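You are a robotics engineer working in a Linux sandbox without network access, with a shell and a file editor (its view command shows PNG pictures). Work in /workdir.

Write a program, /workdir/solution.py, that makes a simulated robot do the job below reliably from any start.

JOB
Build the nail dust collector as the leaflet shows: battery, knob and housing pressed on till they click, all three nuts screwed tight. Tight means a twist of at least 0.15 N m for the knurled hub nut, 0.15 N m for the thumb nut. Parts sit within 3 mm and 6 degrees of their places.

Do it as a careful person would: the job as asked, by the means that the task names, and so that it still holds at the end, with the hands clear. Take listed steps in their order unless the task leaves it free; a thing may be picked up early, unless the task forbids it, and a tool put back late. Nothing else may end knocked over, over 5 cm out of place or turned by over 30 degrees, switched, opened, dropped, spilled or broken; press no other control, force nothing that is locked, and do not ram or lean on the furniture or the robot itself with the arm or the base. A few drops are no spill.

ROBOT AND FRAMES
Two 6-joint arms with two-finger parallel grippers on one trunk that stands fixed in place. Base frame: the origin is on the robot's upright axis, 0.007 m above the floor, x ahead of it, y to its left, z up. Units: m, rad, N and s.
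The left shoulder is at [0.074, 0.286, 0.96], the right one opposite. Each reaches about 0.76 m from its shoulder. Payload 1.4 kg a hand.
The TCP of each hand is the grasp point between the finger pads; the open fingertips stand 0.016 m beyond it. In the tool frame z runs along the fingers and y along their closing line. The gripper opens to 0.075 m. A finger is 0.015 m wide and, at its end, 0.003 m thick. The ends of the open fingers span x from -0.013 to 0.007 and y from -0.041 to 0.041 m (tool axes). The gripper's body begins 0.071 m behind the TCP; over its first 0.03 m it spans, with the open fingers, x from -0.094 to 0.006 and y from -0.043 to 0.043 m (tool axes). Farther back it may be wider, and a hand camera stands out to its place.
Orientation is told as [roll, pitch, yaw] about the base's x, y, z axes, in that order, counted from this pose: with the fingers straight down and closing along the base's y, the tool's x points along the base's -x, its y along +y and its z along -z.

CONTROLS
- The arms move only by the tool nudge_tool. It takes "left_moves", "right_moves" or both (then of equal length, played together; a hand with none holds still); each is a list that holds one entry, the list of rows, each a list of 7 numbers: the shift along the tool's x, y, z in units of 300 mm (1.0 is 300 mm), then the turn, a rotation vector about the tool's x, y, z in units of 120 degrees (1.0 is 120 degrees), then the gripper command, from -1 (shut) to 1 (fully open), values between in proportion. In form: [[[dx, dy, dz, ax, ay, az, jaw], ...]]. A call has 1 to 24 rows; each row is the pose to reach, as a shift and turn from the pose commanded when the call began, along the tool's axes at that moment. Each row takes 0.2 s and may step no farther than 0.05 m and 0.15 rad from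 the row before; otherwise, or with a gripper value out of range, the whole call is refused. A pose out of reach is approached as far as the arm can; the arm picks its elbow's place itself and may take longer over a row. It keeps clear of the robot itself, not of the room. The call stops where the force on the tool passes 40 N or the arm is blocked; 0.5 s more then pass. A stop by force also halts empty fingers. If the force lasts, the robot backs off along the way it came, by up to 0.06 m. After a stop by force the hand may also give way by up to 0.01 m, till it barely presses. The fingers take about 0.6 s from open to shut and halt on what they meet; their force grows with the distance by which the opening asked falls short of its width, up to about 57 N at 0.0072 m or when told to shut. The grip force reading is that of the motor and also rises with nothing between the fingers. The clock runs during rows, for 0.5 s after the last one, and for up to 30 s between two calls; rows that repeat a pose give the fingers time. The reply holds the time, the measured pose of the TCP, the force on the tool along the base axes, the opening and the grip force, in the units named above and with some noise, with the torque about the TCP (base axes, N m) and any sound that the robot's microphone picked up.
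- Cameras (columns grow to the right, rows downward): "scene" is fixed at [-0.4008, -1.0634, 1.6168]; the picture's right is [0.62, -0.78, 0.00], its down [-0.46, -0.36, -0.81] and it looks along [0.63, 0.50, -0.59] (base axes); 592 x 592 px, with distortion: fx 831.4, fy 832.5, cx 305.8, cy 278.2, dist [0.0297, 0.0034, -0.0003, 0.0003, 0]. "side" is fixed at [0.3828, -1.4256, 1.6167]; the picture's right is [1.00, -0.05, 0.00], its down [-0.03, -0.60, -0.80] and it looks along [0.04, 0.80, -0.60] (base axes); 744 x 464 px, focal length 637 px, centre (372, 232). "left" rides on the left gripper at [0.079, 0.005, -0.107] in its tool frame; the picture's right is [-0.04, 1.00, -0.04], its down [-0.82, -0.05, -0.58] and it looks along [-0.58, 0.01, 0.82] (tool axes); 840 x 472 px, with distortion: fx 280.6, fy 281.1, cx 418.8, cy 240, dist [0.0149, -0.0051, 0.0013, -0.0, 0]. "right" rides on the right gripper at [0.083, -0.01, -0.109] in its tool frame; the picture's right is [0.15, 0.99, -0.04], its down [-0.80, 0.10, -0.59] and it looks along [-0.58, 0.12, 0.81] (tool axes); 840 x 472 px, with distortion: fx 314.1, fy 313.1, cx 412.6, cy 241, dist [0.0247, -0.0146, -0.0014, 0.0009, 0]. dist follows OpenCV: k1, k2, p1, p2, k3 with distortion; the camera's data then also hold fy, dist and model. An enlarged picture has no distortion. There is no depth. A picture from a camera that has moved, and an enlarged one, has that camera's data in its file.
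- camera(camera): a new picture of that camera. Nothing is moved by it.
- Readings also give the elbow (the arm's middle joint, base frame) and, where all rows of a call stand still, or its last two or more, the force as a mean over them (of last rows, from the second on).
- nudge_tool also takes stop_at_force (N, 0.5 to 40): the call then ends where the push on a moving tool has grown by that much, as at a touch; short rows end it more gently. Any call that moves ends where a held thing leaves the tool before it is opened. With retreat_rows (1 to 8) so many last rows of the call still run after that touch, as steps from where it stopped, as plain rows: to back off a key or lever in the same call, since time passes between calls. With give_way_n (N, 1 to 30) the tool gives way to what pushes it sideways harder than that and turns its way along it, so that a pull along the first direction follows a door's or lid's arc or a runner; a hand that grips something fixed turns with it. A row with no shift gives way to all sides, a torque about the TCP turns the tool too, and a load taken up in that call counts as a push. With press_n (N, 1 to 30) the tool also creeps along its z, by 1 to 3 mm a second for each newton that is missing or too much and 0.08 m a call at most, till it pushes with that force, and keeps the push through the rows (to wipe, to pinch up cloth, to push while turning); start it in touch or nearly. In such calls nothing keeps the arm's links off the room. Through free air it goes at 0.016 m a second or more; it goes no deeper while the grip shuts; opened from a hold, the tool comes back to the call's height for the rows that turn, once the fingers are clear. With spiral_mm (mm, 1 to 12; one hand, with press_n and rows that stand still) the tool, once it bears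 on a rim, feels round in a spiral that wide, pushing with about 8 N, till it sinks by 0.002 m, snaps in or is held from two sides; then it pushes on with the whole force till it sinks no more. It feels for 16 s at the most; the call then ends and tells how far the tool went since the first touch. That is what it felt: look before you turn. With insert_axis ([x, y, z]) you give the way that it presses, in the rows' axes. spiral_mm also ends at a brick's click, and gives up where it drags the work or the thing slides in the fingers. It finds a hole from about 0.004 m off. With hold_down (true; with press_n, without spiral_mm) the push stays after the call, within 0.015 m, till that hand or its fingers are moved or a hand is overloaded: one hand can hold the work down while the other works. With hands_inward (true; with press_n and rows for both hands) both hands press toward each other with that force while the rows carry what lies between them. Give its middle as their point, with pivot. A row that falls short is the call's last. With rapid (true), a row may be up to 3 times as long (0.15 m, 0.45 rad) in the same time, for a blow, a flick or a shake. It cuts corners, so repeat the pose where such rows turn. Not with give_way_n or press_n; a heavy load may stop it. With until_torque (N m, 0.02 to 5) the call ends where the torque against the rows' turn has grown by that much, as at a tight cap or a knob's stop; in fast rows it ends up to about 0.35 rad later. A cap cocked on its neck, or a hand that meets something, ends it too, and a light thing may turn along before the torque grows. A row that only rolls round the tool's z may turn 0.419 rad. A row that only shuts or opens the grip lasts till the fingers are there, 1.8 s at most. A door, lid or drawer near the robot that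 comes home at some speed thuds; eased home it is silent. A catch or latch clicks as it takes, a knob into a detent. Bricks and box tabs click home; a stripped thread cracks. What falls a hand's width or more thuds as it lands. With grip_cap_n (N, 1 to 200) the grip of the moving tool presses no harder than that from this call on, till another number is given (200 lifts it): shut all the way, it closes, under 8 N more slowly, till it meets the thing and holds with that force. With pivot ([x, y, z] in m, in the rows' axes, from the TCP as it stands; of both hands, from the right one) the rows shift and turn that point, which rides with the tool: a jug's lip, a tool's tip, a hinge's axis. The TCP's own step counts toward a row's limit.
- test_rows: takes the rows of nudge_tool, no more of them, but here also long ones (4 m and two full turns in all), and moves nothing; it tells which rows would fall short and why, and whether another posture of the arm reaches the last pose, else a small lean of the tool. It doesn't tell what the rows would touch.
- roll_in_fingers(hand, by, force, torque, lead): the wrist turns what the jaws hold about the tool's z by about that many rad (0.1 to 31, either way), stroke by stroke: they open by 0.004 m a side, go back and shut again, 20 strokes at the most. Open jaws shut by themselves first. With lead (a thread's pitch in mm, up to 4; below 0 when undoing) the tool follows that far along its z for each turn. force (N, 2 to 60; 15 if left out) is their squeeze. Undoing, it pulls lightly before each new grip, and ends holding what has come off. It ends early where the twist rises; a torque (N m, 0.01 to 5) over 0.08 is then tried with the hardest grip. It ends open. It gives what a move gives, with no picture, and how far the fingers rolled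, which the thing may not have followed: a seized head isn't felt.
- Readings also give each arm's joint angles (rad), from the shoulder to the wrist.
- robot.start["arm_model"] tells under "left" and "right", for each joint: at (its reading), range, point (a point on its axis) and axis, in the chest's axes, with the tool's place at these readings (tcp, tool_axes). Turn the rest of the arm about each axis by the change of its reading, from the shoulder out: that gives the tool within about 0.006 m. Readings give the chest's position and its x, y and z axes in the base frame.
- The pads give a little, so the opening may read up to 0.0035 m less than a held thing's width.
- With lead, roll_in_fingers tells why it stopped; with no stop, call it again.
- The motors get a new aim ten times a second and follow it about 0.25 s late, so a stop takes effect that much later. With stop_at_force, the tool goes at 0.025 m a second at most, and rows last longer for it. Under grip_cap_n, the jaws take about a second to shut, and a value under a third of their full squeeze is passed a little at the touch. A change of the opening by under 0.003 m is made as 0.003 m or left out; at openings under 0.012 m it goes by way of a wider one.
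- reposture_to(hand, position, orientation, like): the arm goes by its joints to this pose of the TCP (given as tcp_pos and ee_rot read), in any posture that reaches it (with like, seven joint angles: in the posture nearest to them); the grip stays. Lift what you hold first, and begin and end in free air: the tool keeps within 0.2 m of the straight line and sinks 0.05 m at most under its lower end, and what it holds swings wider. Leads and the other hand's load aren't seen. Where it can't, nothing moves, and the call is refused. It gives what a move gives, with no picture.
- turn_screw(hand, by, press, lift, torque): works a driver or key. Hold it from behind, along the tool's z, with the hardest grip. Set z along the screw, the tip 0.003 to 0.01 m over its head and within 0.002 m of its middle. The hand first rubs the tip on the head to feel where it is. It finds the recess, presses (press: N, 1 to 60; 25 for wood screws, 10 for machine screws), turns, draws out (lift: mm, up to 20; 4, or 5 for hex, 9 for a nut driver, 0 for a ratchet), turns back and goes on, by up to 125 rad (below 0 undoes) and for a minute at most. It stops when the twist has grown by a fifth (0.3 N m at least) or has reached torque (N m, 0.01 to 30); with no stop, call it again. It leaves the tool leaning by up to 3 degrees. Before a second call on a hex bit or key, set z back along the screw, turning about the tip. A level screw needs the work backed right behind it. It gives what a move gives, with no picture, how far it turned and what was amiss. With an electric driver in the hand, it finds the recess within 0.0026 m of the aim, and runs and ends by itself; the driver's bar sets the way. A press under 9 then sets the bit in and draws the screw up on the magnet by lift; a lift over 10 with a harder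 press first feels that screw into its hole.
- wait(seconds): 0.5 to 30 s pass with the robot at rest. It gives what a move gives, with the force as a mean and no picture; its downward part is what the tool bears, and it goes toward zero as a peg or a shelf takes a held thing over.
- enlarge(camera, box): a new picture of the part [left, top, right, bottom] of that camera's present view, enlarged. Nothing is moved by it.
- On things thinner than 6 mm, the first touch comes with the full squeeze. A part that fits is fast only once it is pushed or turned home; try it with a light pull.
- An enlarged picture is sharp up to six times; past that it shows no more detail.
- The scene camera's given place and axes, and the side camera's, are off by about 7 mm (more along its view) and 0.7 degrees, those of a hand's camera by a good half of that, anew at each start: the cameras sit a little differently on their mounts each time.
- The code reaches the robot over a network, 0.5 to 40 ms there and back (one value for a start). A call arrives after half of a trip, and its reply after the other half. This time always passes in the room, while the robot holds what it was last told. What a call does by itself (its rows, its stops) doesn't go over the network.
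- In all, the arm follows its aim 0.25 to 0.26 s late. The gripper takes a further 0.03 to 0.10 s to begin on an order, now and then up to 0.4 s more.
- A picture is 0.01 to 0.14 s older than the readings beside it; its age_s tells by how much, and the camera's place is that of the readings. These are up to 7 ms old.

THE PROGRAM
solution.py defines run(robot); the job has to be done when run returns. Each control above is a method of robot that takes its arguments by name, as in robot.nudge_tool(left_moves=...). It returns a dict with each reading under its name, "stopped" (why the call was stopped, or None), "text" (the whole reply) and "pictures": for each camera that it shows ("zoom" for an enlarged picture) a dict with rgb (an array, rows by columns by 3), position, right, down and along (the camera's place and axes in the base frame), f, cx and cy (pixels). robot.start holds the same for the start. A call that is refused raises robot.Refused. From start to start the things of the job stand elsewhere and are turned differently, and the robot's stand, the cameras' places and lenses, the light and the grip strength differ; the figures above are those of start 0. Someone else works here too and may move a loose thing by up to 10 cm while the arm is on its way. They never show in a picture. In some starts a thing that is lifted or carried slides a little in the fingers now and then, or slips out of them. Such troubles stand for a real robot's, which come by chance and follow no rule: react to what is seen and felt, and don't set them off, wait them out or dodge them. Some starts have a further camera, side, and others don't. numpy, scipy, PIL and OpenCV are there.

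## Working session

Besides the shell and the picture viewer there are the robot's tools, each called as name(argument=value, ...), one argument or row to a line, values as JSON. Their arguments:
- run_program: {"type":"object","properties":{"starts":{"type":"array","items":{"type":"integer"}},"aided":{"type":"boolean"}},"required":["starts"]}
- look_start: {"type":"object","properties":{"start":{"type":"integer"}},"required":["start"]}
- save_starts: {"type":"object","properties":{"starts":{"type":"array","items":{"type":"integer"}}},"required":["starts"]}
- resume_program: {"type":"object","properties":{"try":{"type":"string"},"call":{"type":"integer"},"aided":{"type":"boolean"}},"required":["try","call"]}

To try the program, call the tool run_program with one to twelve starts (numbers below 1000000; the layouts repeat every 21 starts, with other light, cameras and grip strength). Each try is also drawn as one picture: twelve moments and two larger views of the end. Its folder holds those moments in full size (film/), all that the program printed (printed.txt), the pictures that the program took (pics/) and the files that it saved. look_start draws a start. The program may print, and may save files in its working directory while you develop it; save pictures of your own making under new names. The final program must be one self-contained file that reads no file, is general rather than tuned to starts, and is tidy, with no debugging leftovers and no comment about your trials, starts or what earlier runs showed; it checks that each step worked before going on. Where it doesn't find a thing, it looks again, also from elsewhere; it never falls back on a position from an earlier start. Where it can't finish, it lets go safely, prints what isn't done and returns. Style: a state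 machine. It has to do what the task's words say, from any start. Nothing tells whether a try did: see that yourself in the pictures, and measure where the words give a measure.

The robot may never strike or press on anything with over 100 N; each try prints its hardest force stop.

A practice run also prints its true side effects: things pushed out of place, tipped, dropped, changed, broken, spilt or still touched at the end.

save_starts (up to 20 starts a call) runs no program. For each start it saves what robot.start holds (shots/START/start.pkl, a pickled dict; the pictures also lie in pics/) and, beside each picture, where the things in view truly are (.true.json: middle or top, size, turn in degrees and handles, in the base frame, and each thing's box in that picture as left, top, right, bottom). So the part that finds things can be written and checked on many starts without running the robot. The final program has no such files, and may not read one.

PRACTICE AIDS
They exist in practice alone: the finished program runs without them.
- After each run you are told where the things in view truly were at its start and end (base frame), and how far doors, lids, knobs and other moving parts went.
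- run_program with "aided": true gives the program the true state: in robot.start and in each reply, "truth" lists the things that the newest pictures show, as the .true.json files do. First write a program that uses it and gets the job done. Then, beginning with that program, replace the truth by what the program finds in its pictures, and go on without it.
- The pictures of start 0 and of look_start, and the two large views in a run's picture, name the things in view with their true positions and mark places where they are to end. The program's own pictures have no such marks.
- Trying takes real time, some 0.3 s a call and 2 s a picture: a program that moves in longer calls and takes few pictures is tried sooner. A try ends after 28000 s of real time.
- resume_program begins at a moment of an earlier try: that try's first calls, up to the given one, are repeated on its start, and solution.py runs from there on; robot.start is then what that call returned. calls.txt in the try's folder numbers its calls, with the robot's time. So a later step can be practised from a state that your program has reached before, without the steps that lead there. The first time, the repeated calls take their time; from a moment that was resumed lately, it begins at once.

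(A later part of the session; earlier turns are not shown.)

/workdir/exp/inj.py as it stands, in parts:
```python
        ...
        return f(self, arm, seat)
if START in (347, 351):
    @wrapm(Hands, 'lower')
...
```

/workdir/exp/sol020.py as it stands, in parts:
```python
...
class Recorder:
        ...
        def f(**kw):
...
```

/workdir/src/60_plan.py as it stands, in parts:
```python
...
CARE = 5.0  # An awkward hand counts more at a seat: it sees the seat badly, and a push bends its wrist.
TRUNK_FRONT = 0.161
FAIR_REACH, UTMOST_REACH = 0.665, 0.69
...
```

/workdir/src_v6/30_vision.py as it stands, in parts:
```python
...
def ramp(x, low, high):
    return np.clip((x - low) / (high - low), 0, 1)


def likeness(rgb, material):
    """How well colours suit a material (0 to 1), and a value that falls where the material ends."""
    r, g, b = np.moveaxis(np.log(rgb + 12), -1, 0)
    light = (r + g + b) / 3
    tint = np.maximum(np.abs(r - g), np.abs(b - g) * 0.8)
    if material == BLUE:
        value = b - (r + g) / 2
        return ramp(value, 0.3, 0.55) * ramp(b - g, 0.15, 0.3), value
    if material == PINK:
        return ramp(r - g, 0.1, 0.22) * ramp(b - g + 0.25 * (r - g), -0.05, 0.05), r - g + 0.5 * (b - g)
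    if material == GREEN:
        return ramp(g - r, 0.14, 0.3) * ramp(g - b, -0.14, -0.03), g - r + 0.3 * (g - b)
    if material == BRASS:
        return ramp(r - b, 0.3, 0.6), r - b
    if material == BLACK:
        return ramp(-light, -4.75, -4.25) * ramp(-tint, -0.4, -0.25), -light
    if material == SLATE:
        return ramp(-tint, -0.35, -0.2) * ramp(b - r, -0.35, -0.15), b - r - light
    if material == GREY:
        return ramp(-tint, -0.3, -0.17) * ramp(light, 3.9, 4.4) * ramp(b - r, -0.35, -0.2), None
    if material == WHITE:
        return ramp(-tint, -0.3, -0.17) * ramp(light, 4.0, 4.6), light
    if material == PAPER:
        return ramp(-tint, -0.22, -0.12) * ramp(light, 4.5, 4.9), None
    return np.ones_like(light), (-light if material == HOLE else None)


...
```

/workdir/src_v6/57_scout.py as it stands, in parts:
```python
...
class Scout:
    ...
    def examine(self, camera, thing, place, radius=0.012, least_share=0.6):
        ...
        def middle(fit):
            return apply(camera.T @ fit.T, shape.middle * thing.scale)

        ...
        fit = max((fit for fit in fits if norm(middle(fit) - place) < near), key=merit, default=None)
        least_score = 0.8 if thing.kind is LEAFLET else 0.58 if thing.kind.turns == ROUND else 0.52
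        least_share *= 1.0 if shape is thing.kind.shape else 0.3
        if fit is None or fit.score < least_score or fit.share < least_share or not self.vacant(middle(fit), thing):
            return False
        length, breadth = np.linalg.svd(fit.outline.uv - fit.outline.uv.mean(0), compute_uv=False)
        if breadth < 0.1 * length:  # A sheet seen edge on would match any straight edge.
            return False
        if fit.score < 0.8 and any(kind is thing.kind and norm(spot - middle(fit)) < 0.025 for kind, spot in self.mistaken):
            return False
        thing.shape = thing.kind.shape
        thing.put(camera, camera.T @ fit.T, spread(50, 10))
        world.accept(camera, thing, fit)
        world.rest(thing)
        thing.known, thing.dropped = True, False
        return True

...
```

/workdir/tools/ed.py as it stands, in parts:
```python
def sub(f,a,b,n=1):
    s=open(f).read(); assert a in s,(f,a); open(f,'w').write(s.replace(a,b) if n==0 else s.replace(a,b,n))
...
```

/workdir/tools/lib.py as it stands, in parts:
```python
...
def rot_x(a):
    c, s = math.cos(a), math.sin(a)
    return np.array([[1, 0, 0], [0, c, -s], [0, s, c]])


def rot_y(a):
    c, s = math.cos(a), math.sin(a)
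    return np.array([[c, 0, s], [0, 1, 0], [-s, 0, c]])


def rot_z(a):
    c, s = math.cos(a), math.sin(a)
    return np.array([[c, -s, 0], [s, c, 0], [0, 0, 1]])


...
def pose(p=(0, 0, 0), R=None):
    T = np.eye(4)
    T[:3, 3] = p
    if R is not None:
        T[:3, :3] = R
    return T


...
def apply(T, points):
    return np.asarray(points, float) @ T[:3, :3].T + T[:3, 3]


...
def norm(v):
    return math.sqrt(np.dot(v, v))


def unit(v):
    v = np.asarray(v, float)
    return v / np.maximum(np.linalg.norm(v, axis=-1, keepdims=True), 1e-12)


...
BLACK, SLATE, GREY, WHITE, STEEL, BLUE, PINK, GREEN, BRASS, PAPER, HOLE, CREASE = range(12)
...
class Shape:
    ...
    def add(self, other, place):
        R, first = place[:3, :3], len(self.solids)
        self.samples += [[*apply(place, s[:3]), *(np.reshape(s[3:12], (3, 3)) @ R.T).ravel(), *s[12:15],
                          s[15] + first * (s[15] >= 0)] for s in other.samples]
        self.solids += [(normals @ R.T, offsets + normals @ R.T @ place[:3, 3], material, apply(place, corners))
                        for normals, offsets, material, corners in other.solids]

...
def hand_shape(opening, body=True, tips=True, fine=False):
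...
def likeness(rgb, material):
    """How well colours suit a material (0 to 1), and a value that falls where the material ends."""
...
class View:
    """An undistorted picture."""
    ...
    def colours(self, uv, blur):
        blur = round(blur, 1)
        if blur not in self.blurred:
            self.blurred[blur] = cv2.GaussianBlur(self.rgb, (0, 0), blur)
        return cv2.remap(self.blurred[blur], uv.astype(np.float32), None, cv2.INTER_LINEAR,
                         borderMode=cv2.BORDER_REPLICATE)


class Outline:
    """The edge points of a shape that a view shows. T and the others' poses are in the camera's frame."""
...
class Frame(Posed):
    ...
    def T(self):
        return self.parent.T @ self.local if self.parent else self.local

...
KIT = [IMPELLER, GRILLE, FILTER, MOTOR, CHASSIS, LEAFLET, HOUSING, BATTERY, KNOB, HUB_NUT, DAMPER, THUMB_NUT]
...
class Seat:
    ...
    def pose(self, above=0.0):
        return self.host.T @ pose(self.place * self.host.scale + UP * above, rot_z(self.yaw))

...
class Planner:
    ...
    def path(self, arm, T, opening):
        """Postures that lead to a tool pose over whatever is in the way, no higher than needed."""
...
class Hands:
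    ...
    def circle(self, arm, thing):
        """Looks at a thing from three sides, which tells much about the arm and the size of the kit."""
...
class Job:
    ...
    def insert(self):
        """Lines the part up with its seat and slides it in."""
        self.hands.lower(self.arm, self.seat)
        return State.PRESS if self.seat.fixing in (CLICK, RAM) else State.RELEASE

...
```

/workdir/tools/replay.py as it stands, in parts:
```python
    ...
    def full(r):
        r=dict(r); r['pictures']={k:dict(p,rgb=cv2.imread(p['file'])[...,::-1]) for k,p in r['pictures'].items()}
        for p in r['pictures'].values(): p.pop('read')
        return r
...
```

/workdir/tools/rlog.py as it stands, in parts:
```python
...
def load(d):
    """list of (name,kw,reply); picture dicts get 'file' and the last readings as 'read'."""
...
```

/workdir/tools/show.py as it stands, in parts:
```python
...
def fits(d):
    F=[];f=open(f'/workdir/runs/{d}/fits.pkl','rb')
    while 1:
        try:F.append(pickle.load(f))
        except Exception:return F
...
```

View /tmp/m.png

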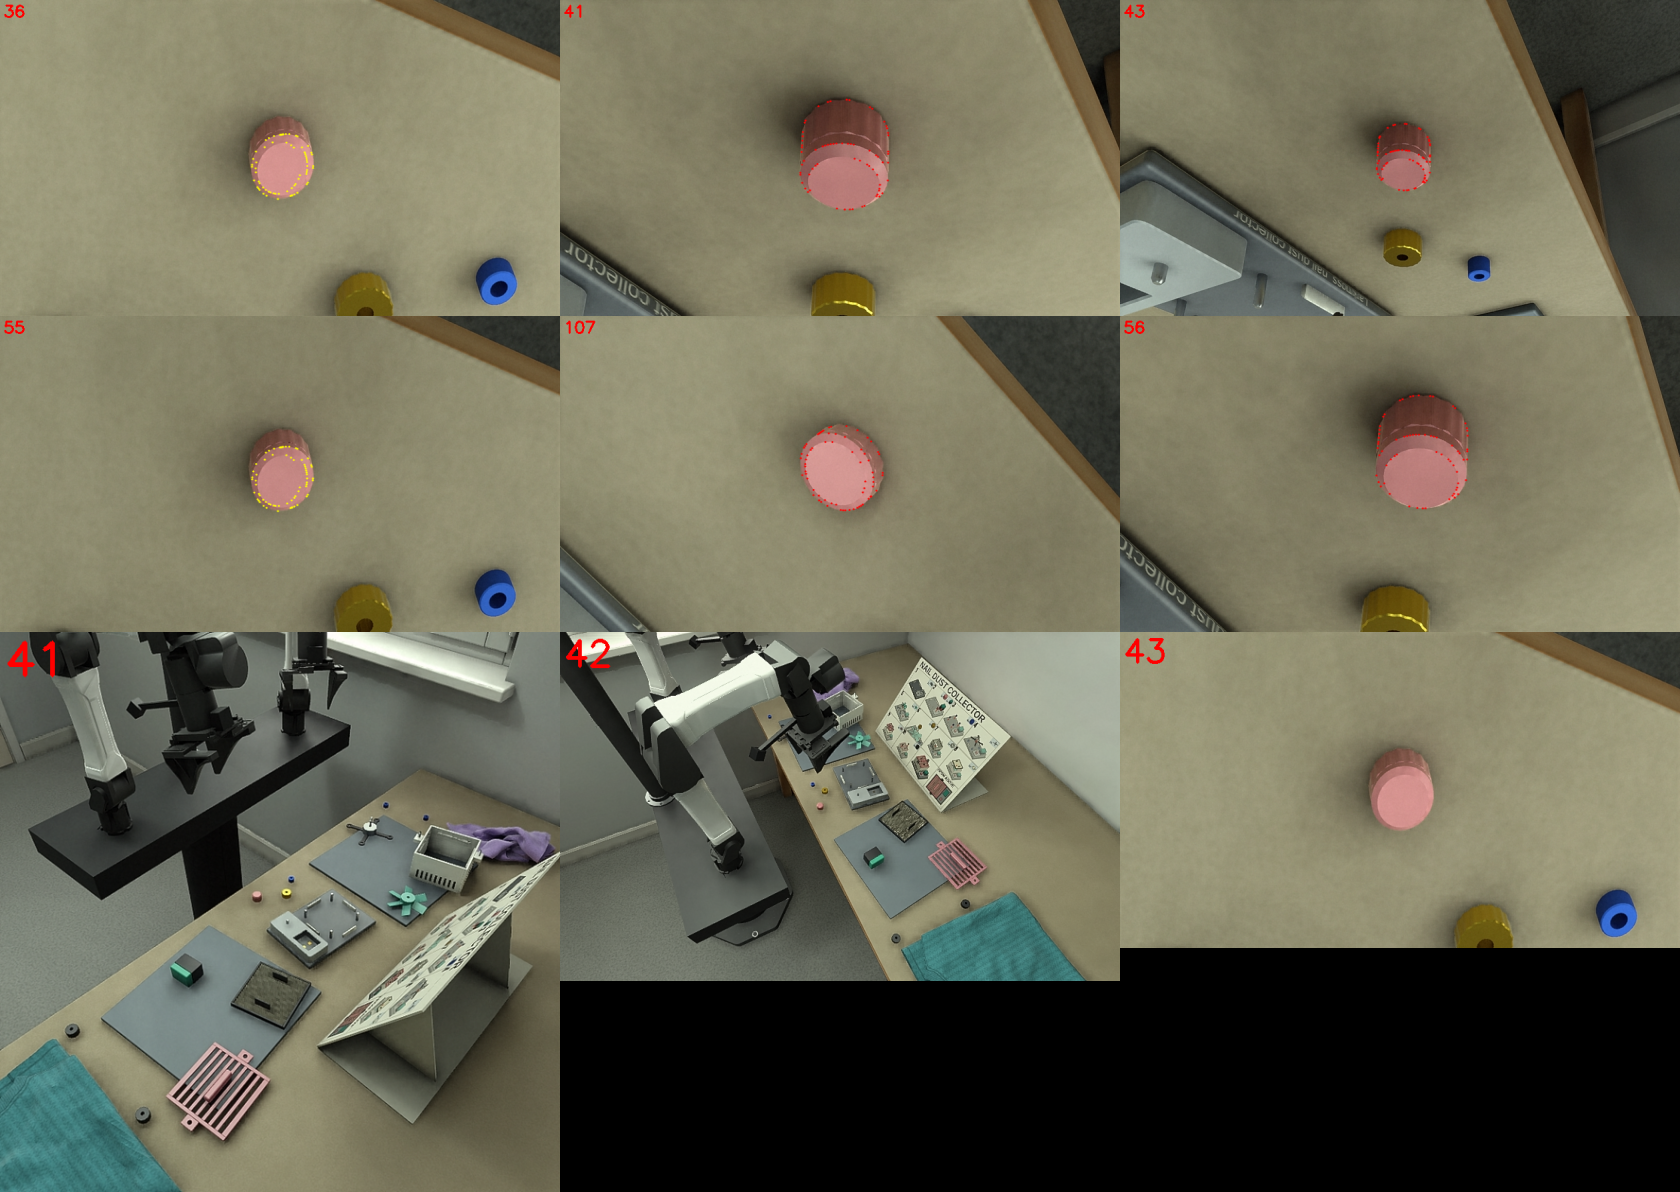

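```bash
cd /workdir && export OMP_NUM_THREADS=1; sed -n 1,30p src/20_shape.py | grep -n "BLUE"; cat > /tmp/col.py <<'E'
import sys,re,pickle,glob,os; sys.path.insert(0,'/workdir/tools')
import rlog,numpy as np,cv2
from lib import *
K={k.name:k for k in KIT}; out={}; seen=set()
for d in sorted(glob.glob('/workdir/runs/0[2-4][0-9]_start*/fits.pkl'),reverse=True):
    d=os.path.dirname(d); s=d.split('start')[1]
    if s in seen: continue
    try: L=rlog.load(d)
    except Exception: continue
    P=[None]+[p for n,kw,r in L[1:] for p in r['pictures'].values()]; f=open(d+'/fits.pkl','rb'); cnt={}
    while 1:
        try: p,name,scale,T,score,ok=pickle.load(f)
        except Exception: break
        if not ok or score<0.5 or p>=len(P) or not P[p]['file'] or P[p]['cam'] not in('left','right') or cnt.get(name,0)>=4: continue
        cnt[name]=cnt.get(name,0)+1; seen.add(s)
        v=View(dict(P[p],rgb=cv2.imread(P[p]['file'])[...,::-1])); o=Outline(v,K[name].shape,scale,T)
        if len(o.uv)<20: continue
        i=v.colours((o.uv-3*o.normal)[None],1.0)[0]; e=v.colours((o.uv+4*o.normal)[None],1.0)[0]
        for m in np.unique(o.material): out.setdefault((name,int(m)),{}).setdefault(s,[]).append((i[o.material==m],e[o.material==m],score))
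pickle.dump(out,open('/tmp/col.pkl','wb')); print(len(seen))
E
time python /tmp/col.py; cat > /tmp/col2.py <<'E'
import sys,pickle; sys.path.insert(0,'/workdir/tools')
import numpy as np,lib
from lib import *
out=pickle.load(open('/tmp/col.pkl','rb')); N={getattr(lib,n):n for n in 'BLUE PINK GREEN BRASS BLACK SLATE GREY WHITE PAPER'.split()}
for (name,m),R in sorted(out.items()):
    if m in N:
        v=sorted((likeness(np.vstack([x[0] for x in X]),m)[0].mean(),s) for s,X in R.items()); o=sorted(likeness(np.vstack([x[1] for x in X]),m)[0].mean() for X in R.values())
        print('%-10s %-6s'%(name,N[m]),len(v),'med %.2f'%v[len(v)//2][0],' '.join('%.2f(%s)'%x for x in v[:6]),'| outside med %.2f max %.2f'%(o[len(o)//2],o[-1]))
E
python /tmp/col2.py
```

```text
4:BLACK, SLATE, GREY, WHITE, STEEL, BLUE, PINK, GREEN, BRASS, PAPER, HOLE, CREASE = range(12)
130
battery    BLACK  127 med 0.91 0.65(237) 0.66(242) 0.66(250) 0.67(346) 0.69(215) 0.70(184) | outside med 0.27 max 0.88
battery    GREEN  127 med 1.00 0.56(327) 0.69(232) 0.76(358) 0.83(234) 0.84(342) 0.86(154) | outside med 0.28 max 0.63
chassis    SLATE  130 med 1.00 0.67(252) 0.71(315) 0.73(332) 0.77(174) 0.78(162) 0.79(256) | outside med 0.83 max 1.00
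chassis    GREY   130 med 0.95 0.48(252) 0.63(347) 0.63(330) 0.67(267) 0.71(315) 0.71(162) | outside med 0.83 max 1.00
chassis    WHITE  130 med 0.94 0.60(252) 0.72(165) 0.73(238) 0.74(220) 0.74(332) 0.74(311) | outside med 0.86 max 1.00
damper     BLUE   129 med 1.00 0.85(293) 0.86(306) 0.94(339) 0.98(156) 0.98(303) 0.99(236) | outside med 0.00 max 0.02
filter     BLACK  123 med 0.98 0.64(144) 0.66(165) 0.67(174) 0.67(273) 0.69(249) 0.69(191) | outside med 0.21 max 0.72
grille     PINK   121 med 0.99 0.43(183) 0.48(236) 0.54(270) 0.54(326) 0.55(233) 0.56(293) | outside med 0.10 max 0.68
housing    BLACK  110 med 0.97 0.36(282) 0.37(261) 0.43(249) 0.44(267) 0.44(183) 0.46(346) | outside med 0.01 max 0.51
housing    GREY   116 med 0.90 0.66(354) 0.67(177) 0.70(238) 0.76(265) 0.76(207) 0.78(330) | outside med 0.67 max 0.90
hub nut    BRASS  127 med 0.99 0.57(140) 0.60(155) 0.66(232) 0.69(302) 0.69(192) 0.70(186) | outside med 0.00 max 0.10
impeller   GREEN  124 med 0.97 0.45(162) 0.48(241) 0.50(288) 0.50(225) 0.51(309) 0.51(157) | outside med 0.17 max 0.54
knob       PINK   128 med 0.99 0.61(294) 0.67(196) 0.69(350) 0.70(356) 0.81(354) 0.81(269) | outside med 0.00 max 0.40
leaflet    PAPER  17 med 0.75 0.65(260) 0.68(327) 0.69(243) 0.69(306) 0.70(197) 0.71(302) | outside med 0.66 max 0.97
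motor      BLACK  130 med 0.99 0.51(206) 0.51(261) 0.53(155) 0.56(192) 0.56(311) 0.57(156) | outside med 0.24 max 0.65
thumb nut  BLACK  129 med 1.00 0.95(270) 0.95(207) 0.96(150) 0.96(235) 0.96(331) 0.97(184) | outside med 0.31 max 0.93
real	2m5.677s
user	1m44.628s
sys	0m3.662s
```

```bash
cd /workdir && export OMP_NUM_THREADS=1; cat > /tmp/col3.py <<'E'
import sys,pickle; sys.path.insert(0,'/workdir/tools')
import numpy as np,lib,cv2,rlog
from lib import *
out=pickle.load(open('/tmp/col.pkl','rb'))
im=np.full((900,1200,3),255,np.uint8)
def P(x,y): return int(600+x*500),int(400-y*500)
for t in np.arange(-1.2,1.21,0.1):
    c=(200,)*3 if abs(t)>1e-6 else (0,0,0); cv2.line(im,P(t,-2),P(t,2),c); cv2.line(im,P(-2,t),P(2,t),c)
for key,col in {('knob',PINK):(255,0,255),('grille',PINK):(180,120,255),('impeller',GREEN):(0,180,0),('battery',GREEN):(120,200,0),('hub nut',BRASS):(0,200,230),('damper',BLUE):(255,0,0),('thumb nut',BLACK):(0,0,0),('chassis',GREY):(150,150,150)}.items():
    for s,X in out[key].items():
        for i,e,sc in X:
            r,g,b=np.log(i+12).T; cv2.circle(im,P(np.median(r-g),np.median(b-g)),6 if s=='353' else 2,col,2 if s=='353' else -1)
            if key[0] in('knob','damper','hub nut'):
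                r,g,b=np.log(e+12).T; cv2.circle(im,P(np.median(r-g),np.median(b-g)),1,(0,80,150),-1)
cv2.imwrite('/tmp/m.png',im)
L=rlog.load('042_start353'); Pp=[None]+[p for n,kw,r in L[1:] for p in r['pictures'].values()]
a=cv2.imread(Pp[41]['file'])[...,::-1].astype(float)
for v,u in((180,430),(270,430),(130,430),(200,520),(200,340)):
    c=a[v-4:v+4,u-4:u+4].mean((0,1)); r,g,b=np.log(c+12); print(c.round(),round(r-g,2),round(b-g,2),likeness(c,PINK))
E
python /tmp/col3.py
```

```text
[92. 54. 43.] 0.45 -0.2 (np.float64(0.0), np.float64(0.3561565404746667))
[186. 125. 121.] 0.37 -0.03 (np.float64(1.0), np.float64(0.3518952590563216))
[104.  98.  78.] 0.05 -0.2 (np.float64(0.0), np.float64(-0.04968778530968221))
[122. 114.  92.] 0.07 -0.19 (np.float64(0.0), np.float64(-0.03159918196694189))
[79. 73. 55.] 0.07 -0.23 (np.float64(0.0), np.float64(-0.05076637064526546))
```

View /tmp/m.png

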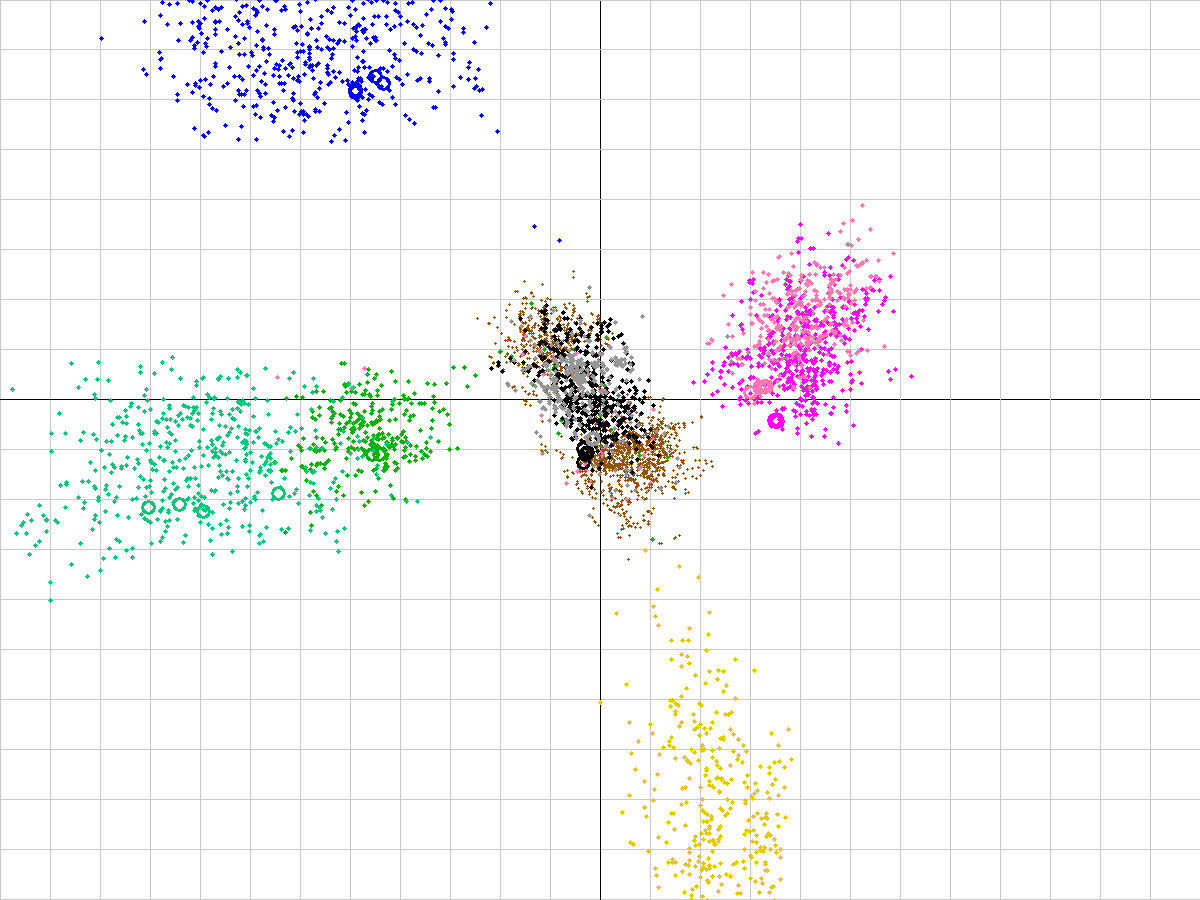

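```bash
cd /workdir && export OMP_NUM_THREADS=1; cat > /tmp/e5.py <<'E'
import sys; sys.path.insert(0,'/workdir/tools')
from ed import *
f='/workdir/src/30_vision.py'
sub(f,'ramp(b - g + 0.25 * (r - g), -0.05, 0.05)','ramp(b - g + 0.7 * (r - g), 0.0, 0.1)')
sub(f,'ramp(g - b, -0.14, -0.03)','ramp(g - b + 0.25 * (g - r), -0.08, 0.02)')
E
python /tmp/e5.py; ./b; python /tmp/col2.py | grep "PINK\|GREEN"; grep -n -B7 "SETBACK approach" runs/042_start348/my.txt | cut -c1-160;  grep -n -B16 "SETBACK grasp" runs/042_start351/my.txt | cut -c1-160
```

```text
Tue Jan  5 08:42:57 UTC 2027
battery    GREEN  127 med 1.00 0.88(234) 0.89(301) 0.90(339) 0.90(154) 0.90(225) 0.92(272) | outside med 0.30 max 0.65
grille     PINK   121 med 0.99 0.43(183) 0.48(236) 0.54(270) 0.54(326) 0.55(233) 0.56(293) | outside med 0.11 max 0.68
impeller   GREEN  124 med 0.97 0.48(241) 0.50(288) 0.50(225) 0.51(309) 0.51(267) 0.52(157) | outside med 0.18 max 0.60
knob       PINK   128 med 1.00 0.70(196) 0.88(294) 0.90(208) 0.91(352) 0.92(127) 0.92(231) | outside med 0.00 max 0.52
516-[289 p127 298s] STATE choose damper scale 0.986 cpu 44 real 614
517-[289 p127 298s] STATE approach damper damper left cost 20.0 [400. -30.] r 0.67 tilt 40 w 14
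518-[290 p127 302s]      mv r 13 F [0.3, -0.3, 0.5] M [0.01, -0.04, 0.01] w 74.7 0.1 z 1.0417
519-[291 p127 306s]      mv l 16 F [-4.5, -0.1, 0.8] M [-0.02, -0.03, -0.04] w 29.6 0.1 z 0.8426
520-[292 p128 306s]     exam left damper NO 0.11 sh 1.00 [716.3 176.3 750.9] 
521-[293 p129 306s]     sight l damper NO 0.06 sh 0.90 su 10 [0. 0. 0. 0. 0. 0.] err [138.3  -5.7   2.9] tilt 31/0
522-[294 p130 306s]     exam left damper NO 0.18 sh 1.00 [716.3 176.3 750.9] 
523:[294 p130 306s] SETBACK approach the damper is not where it was expected
--
574-[338 p143 356s]     sight l housing ok 0.78 sh 0.74 su 0 [-0.1 -0.9 -0.7  4.6 -4.4  0.4] err [-6.9  2.3  1.6] tilt 0/0
575-[338 p143 356s] STATE choose damper scale 0.986 cpu 53 real 746
576-[338 p143 356s] STATE approach damper damper left cost 20.7 [ 385. -195.] r 0.66 tilt 34 w 14
577-[339 p143 360s]      mv l 16 F [-1.1, 0.2, -0.2] M [0.03, 0.01, 0.05] w 30.0 0.0 z 0.85
578-[340 p144 360s]     exam left damper NO 0.16 sh 1.00 [706.2 173.5 751.2] 
579-[341 p145 360s]     sight l damper NO 0.06 sh 1.00 su 0 [0. 0. 0. 0. 0. 0.] err [128.2  -8.5   3.2] tilt 41/0
580-[342 p146 360s]     exam left damper NO 0.20 sh 1.00 [706.2 173.5 751.2] 
581:[342 p146 360s] SETBACK approach the damper is not where it was expected
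390-[216 p103 203s]     sight l chassis ok 0.74 sh 0.30 su 0 [-0.4 -0.1 -0.1  0.3 -0.4  0.1] err [ -0.2 -11.1  -1.3] tilt 0/0
391-[216 p103 203s]     sight l damper ok 0.83 sh 0.86 su 1 [ -0.2   0.1   0.    2.3 -23.9  -0. ] err [  0.2 -10.9  -1.7] tilt 1/0
392-[216 p103 203s]    fit [  0.2   0.    0.1 -12.2 -20.5   0. ] lag [-0.6  0.1  1.5] F [ 2.4 -1.1 -0.3]
393-[216 p103 203s] STATE check damper
394-[216 p103 203s] STATE choose damper scale 0.973 cpu 34 real 413
395-[216 p103 203s] STATE approach damper damper left cost 4.3 seat r 0.24 tilt 7 w 14
396-[217 p103 208s]      mv l 16 F [-0.8, -0.1, 1.2] M [-0.01, 0.02, -0.03] w 30.0 0.0 z 0.8199
397-[218 p104 208s]     exam left damper ok 0.93 sh 1.00 [293.1 252.9 739.2] err [ 3.4 -4.9 -1. ] tilt 0/0
398-[219 p104 211s]      mv l 9 F [-0.5, -0.8, 0.6] M [-0.03, 0.01, -0.01] w 30.0 0.1 z 0.7803
399-[220 p105 211s]     sight l damper ok 0.91 sh 1.00 su 0 [-0.9 -1.   0.5 -0.4  4.4  0.6] err [ 4.3 -5.8 -1.2] tilt 0/0
400-[220 p105 211s] STATE grasp damper
401-[221 p105 213s]      mv l 5 F [-0.1, 2.0, 0.9] M [0.01, 0.02, 0.0] w 30.0 0.1 z 0.7648
402-[221 p105 213s]    CALL nudge_tool | None {'left hand out of reach, approached as far as the arm can': "row 3 (row 3: the arm would meet the robot's body; s
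403-[222 p106 213s]     sight l damper ok 0.90 sh 1.00 su 2 [-0.3 -0.5 -0.   1.1  7.4  6.6] err [ 4.6 -6.1 -1.2] tilt 1/0
404-[223 p106 213s]      mv l 4 F [-0.1, 0.5, 1.7] M [0.0, 0.0, -0.01] w 30.0 0.0 z 0.7648
405-[223 p106 213s]    CALL nudge_tool | None {'left hand out of reach, approached as far as the arm can': "row 1 (row 1: the arm would meet the robot's body; s
406:[223 p106 213s] SETBACK grasp the hand did not get to the damper
--
408-[224 p106 215s]      mv r 0 F [0.1, -0.7, 0.5] M [-0.03, -0.04, -0.02] w 75.1 0.1 z 1.0387
409-[225 p106 217s]      mv l 6 F [1.5, -0.6, -0.1] M [-0.03, 0.02, 0.03] w 30.0 0.0 z 0.7901
410-[226 p106 218s]      mv l 3 F [-0.4, 0.9, -1.7] M [-0.02, -0.01, 0.01] w 38.9 0.1 z 0.7907
411-[227 p106 220s]      mv l 9 F [0.6, -0.5, -1.7] M [0.0, 0.02, 0.03] w 38.9 0.0 z 0.8577
412-[227 p106 220s] STATE choose damper scale 0.973 cpu 36 real 432
413-[227 p106 220s] STATE approach damper damper left cost 8.8 seat r 0.24 tilt 14 w 14
414-[228 p106 223s]      mv l 6 F [0.1, 0.3, 1.4] M [0.01, -0.02, 0.03] w 30.0 0.0 z 0.821
415-[229 p107 223s]     exam left damper ok 0.92 sh 1.00 [297.6 252.9 738.8] err [ 3.8 -6.1 -1.1] tilt 0/0
416-[230 p107 226s]      mv l 9 F [0.7, -0.9, 0.6] M [0.0, 0.05, 0.04] w 30.0 0.0 z 0.7792
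417-[231 p108 226s]     sight l damper ok 0.92 sh 1.00 su 0 [-0.5  0.6  0.2 -0.5  6.  -1.8] err [ 4.5 -5.6 -1.2] tilt 0/0
418-[231 p108 226s] STATE grasp damper
419-[232 p108 228s]      mv l 5 F [0.2, 0.2, 1.2] M [-0.01, -0.01, 0.04] w 30.0 0.1 z 0.7623
420-[232 p108 228s]    CALL nudge_tool | None {'left hand out of reach, approached as far as the arm can': "row 3 (row 3: the arm would meet the robot's body; s
421-[233 p109 228s]     sight l damper ok 0.89 sh 1.00 su 2 [-0.  -0.6  0.1  2.1  7.8 11.3] err [ 4.7 -5.9 -1.3] tilt 1/0
422-[234 p109 229s]      mv l 4 F [0.1, -0.7, 0.8] M [0.02, -0.01, 0.04] w 30.0 0.1 z 0.7624
423-[234 p109 229s]    CALL nudge_tool | None {'left hand out of reach, approached as far as the arm can': "row 1 (row 1: the arm would meet the robot's body; s
424:[234 p109 229s] SETBACK grasp the hand did not get to the damper
```

```bash
cd /workdir && export OMP_NUM_THREADS=1; grep -h "would meet" runs/0[34]*/my.txt | cut -c1-420 | head -5; grep -c "would meet" runs/0[234]*/my.txt | grep -v ":0"; sed -n 425,445p runs/042_start351/my.txt | cut -c1-150 | grep "STATE\|CALL"; grep -n "exam .* damper ok" runs/042_start348/my.txt | cut -c1-150; cat > /tmp/t351.py <<'E'
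import sys,pickle; sys.path.insert(0,'/workdir/tools')
import rlog,numpy as np
from lib import *
np.set_printoptions(precision=3,suppress=True)
L=rlog.load('042_start351')
for i in (219,221,223,232,234,243,245):
    r=L[i][2]
    if 'time' not in r: continue
    a,b,c=r['left_ee_rot']; T=pose(r['left_tcp_pos'],rot_z(c)@rot_y(b)@rot_x(a)@rot_y(math.pi)); C=apply(T,hand_shape(30).corners)
    print(i,T[:3,3],np.degrees([a,b,c]).round(),'min x',C[C[:,0].argmin()],np.array(r['left_joint angles']),r['left_elbow'],r['chest position'])
E
python /tmp/t351.py
```

```text
[302 p151 289s]    CALL nudge_tool | None {'left hand out of reach, approached as far as the arm can': "row 3 (row 3: the arm would meet the robot's body; short by 0.011 m and 0.0 rad)"}
[304 p152 290s]    CALL nudge_tool | None {'left hand out of reach, approached as far as the arm can': "row 1 (row 1: the arm would meet the robot's body; short by 0.007 m and 0.0 rad)"}
[313 p154 304s]    CALL nudge_tool | None {'left hand out of reach, approached as far as the arm can': "row 2 (row 2: the arm would meet the robot's body; short by 0.004 m and 0.0 rad)"}
[315 p155 305s]    CALL nudge_tool | None {'left hand out of reach, approached as far as the arm can': "row 1 (row 1: the arm would meet the robot's body; short by 0.007 m and 0.0 rad)"}
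[214 p105 205s]    CALL nudge_tool | None {'left hand out of reach, approached as far as the arm can': "row 3 (row 3: the arm would meet the robot's body; short by 0.011 m and 0.0 rad)"}
runs/020_start129/my.txt:1
runs/020_start144/my.txt:12
runs/021_start162/my.txt:10
runs/022_start178/my.txt:1
runs/026_start246/my.txt:4
runs/028_start309/my.txt:4
runs/034_start267/my.txt:4
runs/035_start288/my.txt:2
runs/038_start330/my.txt:4
runs/042_start351/my.txt:4
[234 p109 229s] STATE recover damper
[238 p109 236s] STATE choose damper scale 0.973 cpu 39 real 449
[238 p109 236s] STATE approach damper damper left cost 12.2 seat r 0.24 tilt 13 w 14
[242 p111 241s] STATE grasp damper
[246 p112 246s]    CALL nudge_tool | stopped in row 1 (left hand): the held thing left the tool; the commanded pose is now the measured one {}
[249 p112 251s]    CALL nudge_tool | stopped in row 3 (left hand): the held thing left the tool; the commanded pose is now the measured one {}
41:[22 p20 5s]     exam left damper ok 0.95 sh 1.00 [526.7 153.9 729.3] err [-1.2  3.3  2.5] tilt 0/0
42:[23 p21 5s]     exam right damper ok 0.88 sh 1.00 [ 401.5 -103.2  727.5] err [0.9 5.2 0.3] tilt 1/0
43:[24 p22 5s]     exam scene damper ok 0.96 sh 1.00 [ 634.  -276.   756.5] err [-1.1  2.6  6. ] tilt 1/0
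44:[25 p23 5s]     exam side damper ok 0.59 sh 1.00 [803.5 291.1 669.1] err [150.2   8.5  -1.5] tilt 31/0
269:[149 p78 141s]     exam right damper ok 0.91 sh 1.00 [ 635.4 -271.5  749.7] err [6.2 6.5 2.2] tilt 0/0
341:[189 p94 180s]     exam right damper ok 0.86 sh 1.00 [ 380.7 -122.3  756.2] err [0.1 6.3 0.9] tilt 0/0
415:[225 p109 216s]     exam left damper ok 0.94 sh 1.00 [504.2 163.  748.5] err [-6.2  1.6 -0. ] tilt 0/0
441:[245 p115 245s]     exam right damper ok 0.91 sh 1.00 [398.5 -28.  756.7] err [ 0.9 11.   0.8] tilt 0/0
530:[303 p135 312s]     exam side damper ok 0.58 sh 1.00 [810.6 297.7 661.8] err [137.3 -11.    3.2] tilt 41/0
596:[363 p161 378s]     exam left damper ok 0.93 sh 1.00 [596.1 186.9 723.5] err [-6.7  3.7  0.2] tilt 0/0
601:[366 p162 384s]     exam left damper ok 0.91 sh 1.00 [571.3 185.7 748.2] err [-7.7  5.1 -0.3] tilt 0/0
628:[387 p168 413s]     exam right damper ok 0.88 sh 1.00 [ 370.4 -138.1  757.9] err [-1.6  7.8  0.3] tilt 0/0
219 [0.288 0.261 0.78 ] [  2. -13.   1.] min x [0.161 0.276 0.866] [0.188 0.157 0.    2.545 0.215 1.651 0.195] [0.12, 0.2881, 1.2209] [-0.0001, -0.0, 0.9598]
221 [0.288 0.261 0.765] [  2. -13.   1.] min x [0.162 0.276 0.851] [0.188 0.225 0.    2.559 0.138 1.651 0.195] [0.138, 0.2849, 1.217] [-0.0001, -0.0, 0.9598]
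223 [0.288 0.261 0.765] [  2. -13.   1.] min x [0.162 0.276 0.851] [0.188 0.225 0.    2.559 0.138 1.651 0.197] [0.138, 0.2849, 1.217] [-0.0001, -0.0, 0.9598]
232 [0.289 0.261 0.762] [  2. -13.   0.] min x [0.163 0.277 0.849] [0.187 0.239 0.    2.555 0.131 1.646 0.185] [0.1408, 0.285, 1.216] [-0.0001, -0.0, 0.9598]
234 [0.289 0.262 0.762] [  2. -13.   0.] min x [0.163 0.277 0.849] [0.187 0.239 0.    2.555 0.131 1.646 0.185] [0.1408, 0.285, 1.216] [-0.0001, -0.0, 0.9598]
243 [0.291 0.263 0.756] [2. 8. 3.] min x [0.205 0.274 0.882] [0.129 0.546 0.    2.169 0.576 1.58  0.183] [0.2161, 0.2801, 1.1862] [-0.0001, -0.0, 0.9598]
245 [0.291 0.261 0.752] [2. 8. 4.] min x [0.204 0.27  0.878] [0.14  0.557 0.    2.175 0.557 1.583 0.202] [0.2181, 0.2781, 1.1838] [-0.0001, -0.0, 0.9598]
```

```bash
cd /workdir && export OMP_NUM_THREADS=1; cat > /tmp/e6.py <<'E'
import sys; sys.path.insert(0,'/workdir/tools')
from ed import *
sub('/workdir/src/60_plan.py','TRUNK_FRONT = 0.161','TRUNK_FRONT = 0.167')
sub('/workdir/src/57_scout.py','''        if fit.score < 0.8 and any(kind is thing.kind and norm(spot - middle(fit)) < 0.025 for kind, spot in self.mistaken):
''','''        ray = unit(middle(fit) - camera.T[:3, 3])
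        if fit.score < 0.8 and any(kind is thing.kind and norm(np.cross(ray, spot - middle(fit))) < 0.02
                                   for kind, spot in self.mistaken):
''')
E
python /tmp/e6.py; grep -n -B22 -A12 "SETBACK set_down the housing" runs/042_start356/my.txt | cut -c1-160;  grep -n -B8 -A12 "SETBACK approach no way" runs/042_start346/my.txt | cut -c1-160
```

```text
1175-[672 p241 806s]      mv r 18 F [-0.2, -0.4, 0.2] M [0.01, -0.04, 0.05] w 74.3 0.2 z 1.0425
1176-[673 p241 808s]      mv r 3 F [0.6, -0.3, 1.3] M [0.01, 0.03, 0.0] w 74.3 0.0 z 1.0395
1177-[674 p241 811s]      mv l 15 F [-1.3, 0.4, -0.1] M [0.0, -0.01, 0.01] w 23.7 0.1 z 0.9279
1178-[675 p242 811s]     exam left housing ok 0.82 sh 0.55 [717.9 115.6 794.3] err [7.5 8.2 6.6] tilt 1/0
1179-[676 p242 813s]      mv l 4 F [2.9, -0.6, 0.2] M [0.0, 0.0, 0.01] w 23.7 0.1 z 0.8881
1180-[677 p243 813s]     sight l housing ok 0.71 sh 0.63 su 3 [ 4.9  3.7 -2.2 -5.4  0.2 -7.1] err [ 3.5 11.9  5.7] tilt 1/0
1181-[677 p243 813s] STATE grasp housing
1182-[678 p243 816s]      mv l 9 F [-1.8, 1.0, 0.0] M [-0.02, 0.05, 0.0] w 23.7 0.1 z 0.8315
1183-[679 p244 816s]     sight l housing ok 0.75 sh 0.65 su 3 [ 2.7  2.7  0.2 -4.   8.2 -0.1] err [ 2.8 13.7  4.9] tilt 1/0
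1184-[680 p244 818s]      mv l 4 F [-2.8, 0.1, 0.1] M [0.01, -0.02, -0.01] w 23.7 0.2 z 0.8208
1185-[681 p245 818s]     sight l housing ok 0.77 sh 0.63 su 5 [ 2.   2.6 -0.1 -3.8  6.  -1.2] err [ 2.  15.2  4.5] tilt 1/0
1186-[682 p245 819s]      mv l 3 F [3.5, 0.0, 0.2] M [-0.03, 0.02, 0.0] w 23.7 0.1 z 0.8188
1187-[683 p245 820s]      mv l 1 F [3.3, -0.5, -0.6] M [0.04, -0.05, -0.01] w 7.6 58.2 z 0.8189
1188-[684 p245 822s]      mv l 3 F [-4.5, 0.9, -2.3] M [0.05, 0.01, -0.01] w 7.6 57.6 z 0.8435
1189-[685 p246 822s]     sight l housing ok 0.72 sh 0.64 su 2 [ 1.3 -0.2 -0.8  5.7  2.7 -5.1] err [ 2.5 16.8  4.4] tilt 0/1
1190-[685 p246 822s] STATE carry housing housing left cost 6.7 [535.  30.] r 0.68 tilt 41 w 8
1191-[686 p246 824s]      mv l 9 F [2.4, -0.2, -0.4] M [-0.03, -0.02, 0.07] w 3.0 57.6 z 0.8413
1192-[686 p246 824s] STATE set_down housing
1193-[687 p247 824s]     sight l housing NO 0.21 sh 0.61 su 1 [0. 0. 0. 0. 0. 0.] err [ 5.3 10.6 20.9] tilt 1/2
1194-[687 p247 824s]     held housing NO 0.20/0.72 err [ 5.3 10.6 20.9] tilt 1/2
1195-[688 p248 824s]     sight l housing NO 0.59 sh 0.62 su 24 [0. 0. 0. 0. 0. 0.] err [ 5.3 10.6 20.9] tilt 1/2
1196-[688 p248 824s]     held housing NO 0.20/0.72 err [ 5.3 10.6 20.9] tilt 1/2
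1197:[688 p248 824s] SETBACK set_down the housing is not where it was expected
1198-[688 p248 824s] STATE recover housing
1199-[689 p248 827s]      mv r 0 F [0.7, -0.1, 0.9] M [-0.01, 0.01, 0.02] w 74.3 0.0 z 1.0395
1200-[690 p248 828s]      mv l 2 F [-1.8, 1.3, 0.4] M [-0.04, -0.04, 0.02] w 3.0 58.2 z 0.8418
1201-[691 p248 828s]      mv l 1 F [-2.2, 2.1, 4.4] M [-0.1, -0.04, -0.07] w 3.0 57.5 z 0.8397
1202-[692 p248 829s]      mv l 1 F [-6.4, 3.6, 6.2] M [-0.16, -0.12, -0.11] w 3.0 57.5 z 0.8384
1203-[693 p248 830s]      mv l 3 F [-0.8, -0.1, 1.5] M [0.0, 0.03, -0.01] w 12.2 0.1 z 0.8374
1204-[694 p248 833s]      mv l 9 F [-0.4, -0.7, -1.1] M [-0.02, -0.03, -0.03] w 12.2 0.0 z 0.9026
1205-[694 p248 833s] STATE search housing
1206-[699 p253 833s]     exam left housing NO 0.36 sh 0.35 [498.1  10.8 752.4] 
1207-[700 p254 833s]     exam right housing ok 0.83 sh 0.63 [581.1  63.  747.4] err [ 2.2  4.7 -0. ] tilt 0/0
1208-[700 p254 833s] STATE choose housing scale 1.006 cpu 85 real 1608
1209-[700 p254 833s] STATE approach housing housing right cost 0.8 seat r 0.57 tilt 14 w 8
154-[91 p52 90s]      mv r 3 F [0.6, -0.5, -0.6] M [0.0, 0.02, 0.03] w 61.0 0.0 z 0.7783
155-[92 p52 92s]      mv r 5 F [0.8, -0.2, -0.9] M [0.0, -0.01, -0.01] w 61.0 0.0 z 0.8156
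156-[93 p52 93s]      mv r 1 F [0.3, 0.1, -1.0] M [0.0, 0.0, -0.02] w 61.0 0.0 z 0.8155
157-[94 p53 93s]     sight r chassis ok 0.70 sh 0.78 su 0 [ 0.3 -0.3  0.4  0.9 13.5  0.3] err [ 1.9  2.8 -4.4] tilt 0/0
158-[94 p53 93s] STATE choose knob scale 0.946 cpu 27 real 189
159-[94 p53 93s] STATE approach knob knob right cost 12.0 [385.  45.] r 0.67 tilt 45 w 21
160-[95 p53 96s]      mv r 13 F [0.6, -0.3, 0.1] M [0.0, 0.01, 0.0] w 37.1 0.1 z 0.843
161-[96 p54 96s]     exam right knob ok 0.69 sh 0.82 [ 733.9 -323.6  752.5] err [ 7.1  1.9 -5.5] tilt 0/0
162:[96 p54 96s] SETBACK approach no way to go on with this part
163-[96 p54 96s] STATE recover knob
164-[97 p54 98s]      mv r 0 F [0.0, -0.9, 0.3] M [0.05, 0.01, 0.0] w 37.1 0.0 z 0.8429
165-[98 p54 99s]      mv r 2 F [3.5, -0.5, 0.3] M [-0.02, -0.04, 0.01] w 37.1 0.1 z 0.8409
166-[99 p54 100s]      mv r 3 F [-2.9, 0.3, -0.5] M [0.01, 0.01, 0.03] w 46.1 0.1 z 0.8437
167-[100 p54 103s]      mv r 9 F [6.4, 0.3, 0.4] M [-0.03, 0.07, 0.06] w 46.1 0.0 z 0.9125
168-[100 p54 103s] STATE choose knob scale 0.947 cpu 28 real 198
169-[100 p54 103s] STATE approach knob filter right cost 10.6 [610. -90.] r 0.52 tilt 21 w 30
170-[101 p54 106s]      mv r 11 F [3.1, -0.2, -0.3] M [0.0, 0.01, -0.03] w 46.1 0.0 z 0.856
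171-[102 p55 106s]     exam right filter ok 0.89 sh 0.70 [ 575.7 -298.8  762.6] err [ 3.3 -1.  -5.2] tilt 0/0
172-[103 p55 108s]      mv r 3 F [-2.0, 0.2, 0.3] M [-0.03, 0.03, -0.03] w 46.1 0.0 z 0.8163
173-[104 p56 108s]     sight r filter ok 0.86 sh 0.57 su 1 [ 0.5  0.6  1.  -1.5  5.2 -0.2] err [ 3.4 -0.7 -5.9] tilt 0/0
174-[104 p56 108s] STATE grasp knob
```

```bash
cd /workdir && export OMP_NUM_THREADS=1; sed -i 's/(347, 351)/(359, 362, 365)/' exp/inj.py; ./b exp/dev.py exp/inj.py; cat dr; ./dr 2>&1 | tail -25 | cut -c1-200
```

```text
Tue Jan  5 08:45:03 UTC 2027
cd /workdir; cat src/*.py > tools/lib.py; export OMP_NUM_THREADS=1; a=${1:-0}; b=${2:-20}; (python tools/dry.py $(seq $a 2 $b) > /tmp/a.txt 2>&1 &  python tools/dry.py $(seq $((a+1)) 2 $b) >/tmp/b.txt 2>&1; wait); cat /tmp/a.txt /tmp/b.txt | grep -v "is built" | uniq -c | cut -c6-170
 1 0 moves 26 sim 761 cpu 24 r 0.505->0.430 hits 57 (322, -1.0) motoR nutR chasR battR dampR dampL impeR housR housR dampR grilR
 1 2 moves 18 sim 609 cpu 15 r 0.447->0.447 hits 56 (195, -0.7) battR housL grilR
 1 4 moves 19 sim 637 cpu 15 r 0.426->0.426 hits 56 (339, -1.1) battR dampL housL grilR
 1 6 moves 21 sim 694 cpu 16 r 0.503->0.503 hits 56 (374, -1.2) battR dampL dampL impeL housL grilR
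 1 8 moves 22 sim 713 cpu 20 r 0.398->0.398 hits 54 (446, -0.4) battR dampR motoL nutR housL grilR nutR
 1 10 moves 25 sim 772 cpu 23 r 0.540->0.439 hits 62 (275, -0.7) motoR chasR filtR knobR battR dampL filtR grilR grilR nutR
 1 12 moves 20 sim 670 cpu 15 r 0.448->0.448 hits 26 (411, -0.1) battR dampL dampL grilR nutR
 1 14 moves 23 sim 737 cpu 20 r 0.528->0.528 hits 80 (103, -3.3) battR dampL dampL impeR housL grilR grilR filtR
 1 16 moves 19 sim 654 cpu 14 r 0.436->0.436 hits 14 (408, -0.1) battR dampL housL grilR
 1 18 moves 19 sim 637 cpu 17 r 0.589->0.479 hits 57 (227, -0.9) knobR chasR battR grilR
 1 20 moves 22 sim 729 cpu 15 r 0.484->0.484 hits 48 (444, -0.3) battR dampL dampL dampL impeR housL grilR
 1 1 moves 25 sim 772 cpu 23 r 0.552->0.461 hits 57 (270, -0.8) motoR knobR chasR battR dampL dampL housL grilR grilR filtR
 1 3 moves 21 sim 710 cpu 25 r 0.471->0.471 hits 69 (151, -0.7) battR dampL housL dampL dampL grilR
 1 5 moves 19 sim 663 cpu 15 r 0.497->0.497 hits 57 (230, -0.8) battR dampL nutR grilR
 1 7 moves 23 sim 721 cpu 19 r 0.518->0.446 hits 57 (402, -1.1) nutR chasR battR dampL dampL impeL housL grilR
 1 9 moves 19 sim 665 cpu 16 r 0.526->0.526 hits 56 (349, -1.2) battR dampR dampL grilR
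 1 11 moves 22 sim 726 cpu 21 r 0.556->0.459 hits 48 (449, -0.2) chasR battR dampL filtR grilR grilR nutR
 1 13 moves 18 sim 619 cpu 15 r 0.450->0.450 hits 54 (385, -0.5) battR housL grilR
 1 15 moves 17 sim 612 cpu 14 r 0.539->0.539 hits 0  battR grilR
 1 17 moves 23 sim 749 cpu 21 r 0.488->0.488 hits 56 (275, -0.7) battR dampL dampL dampL motoL impeR housL grilR
 1 19 moves 22 sim 700 cpu 18 r 0.457->0.457 hits 57 (382, -1.2) battR dampR dampL housL grilR grilR nutR
```

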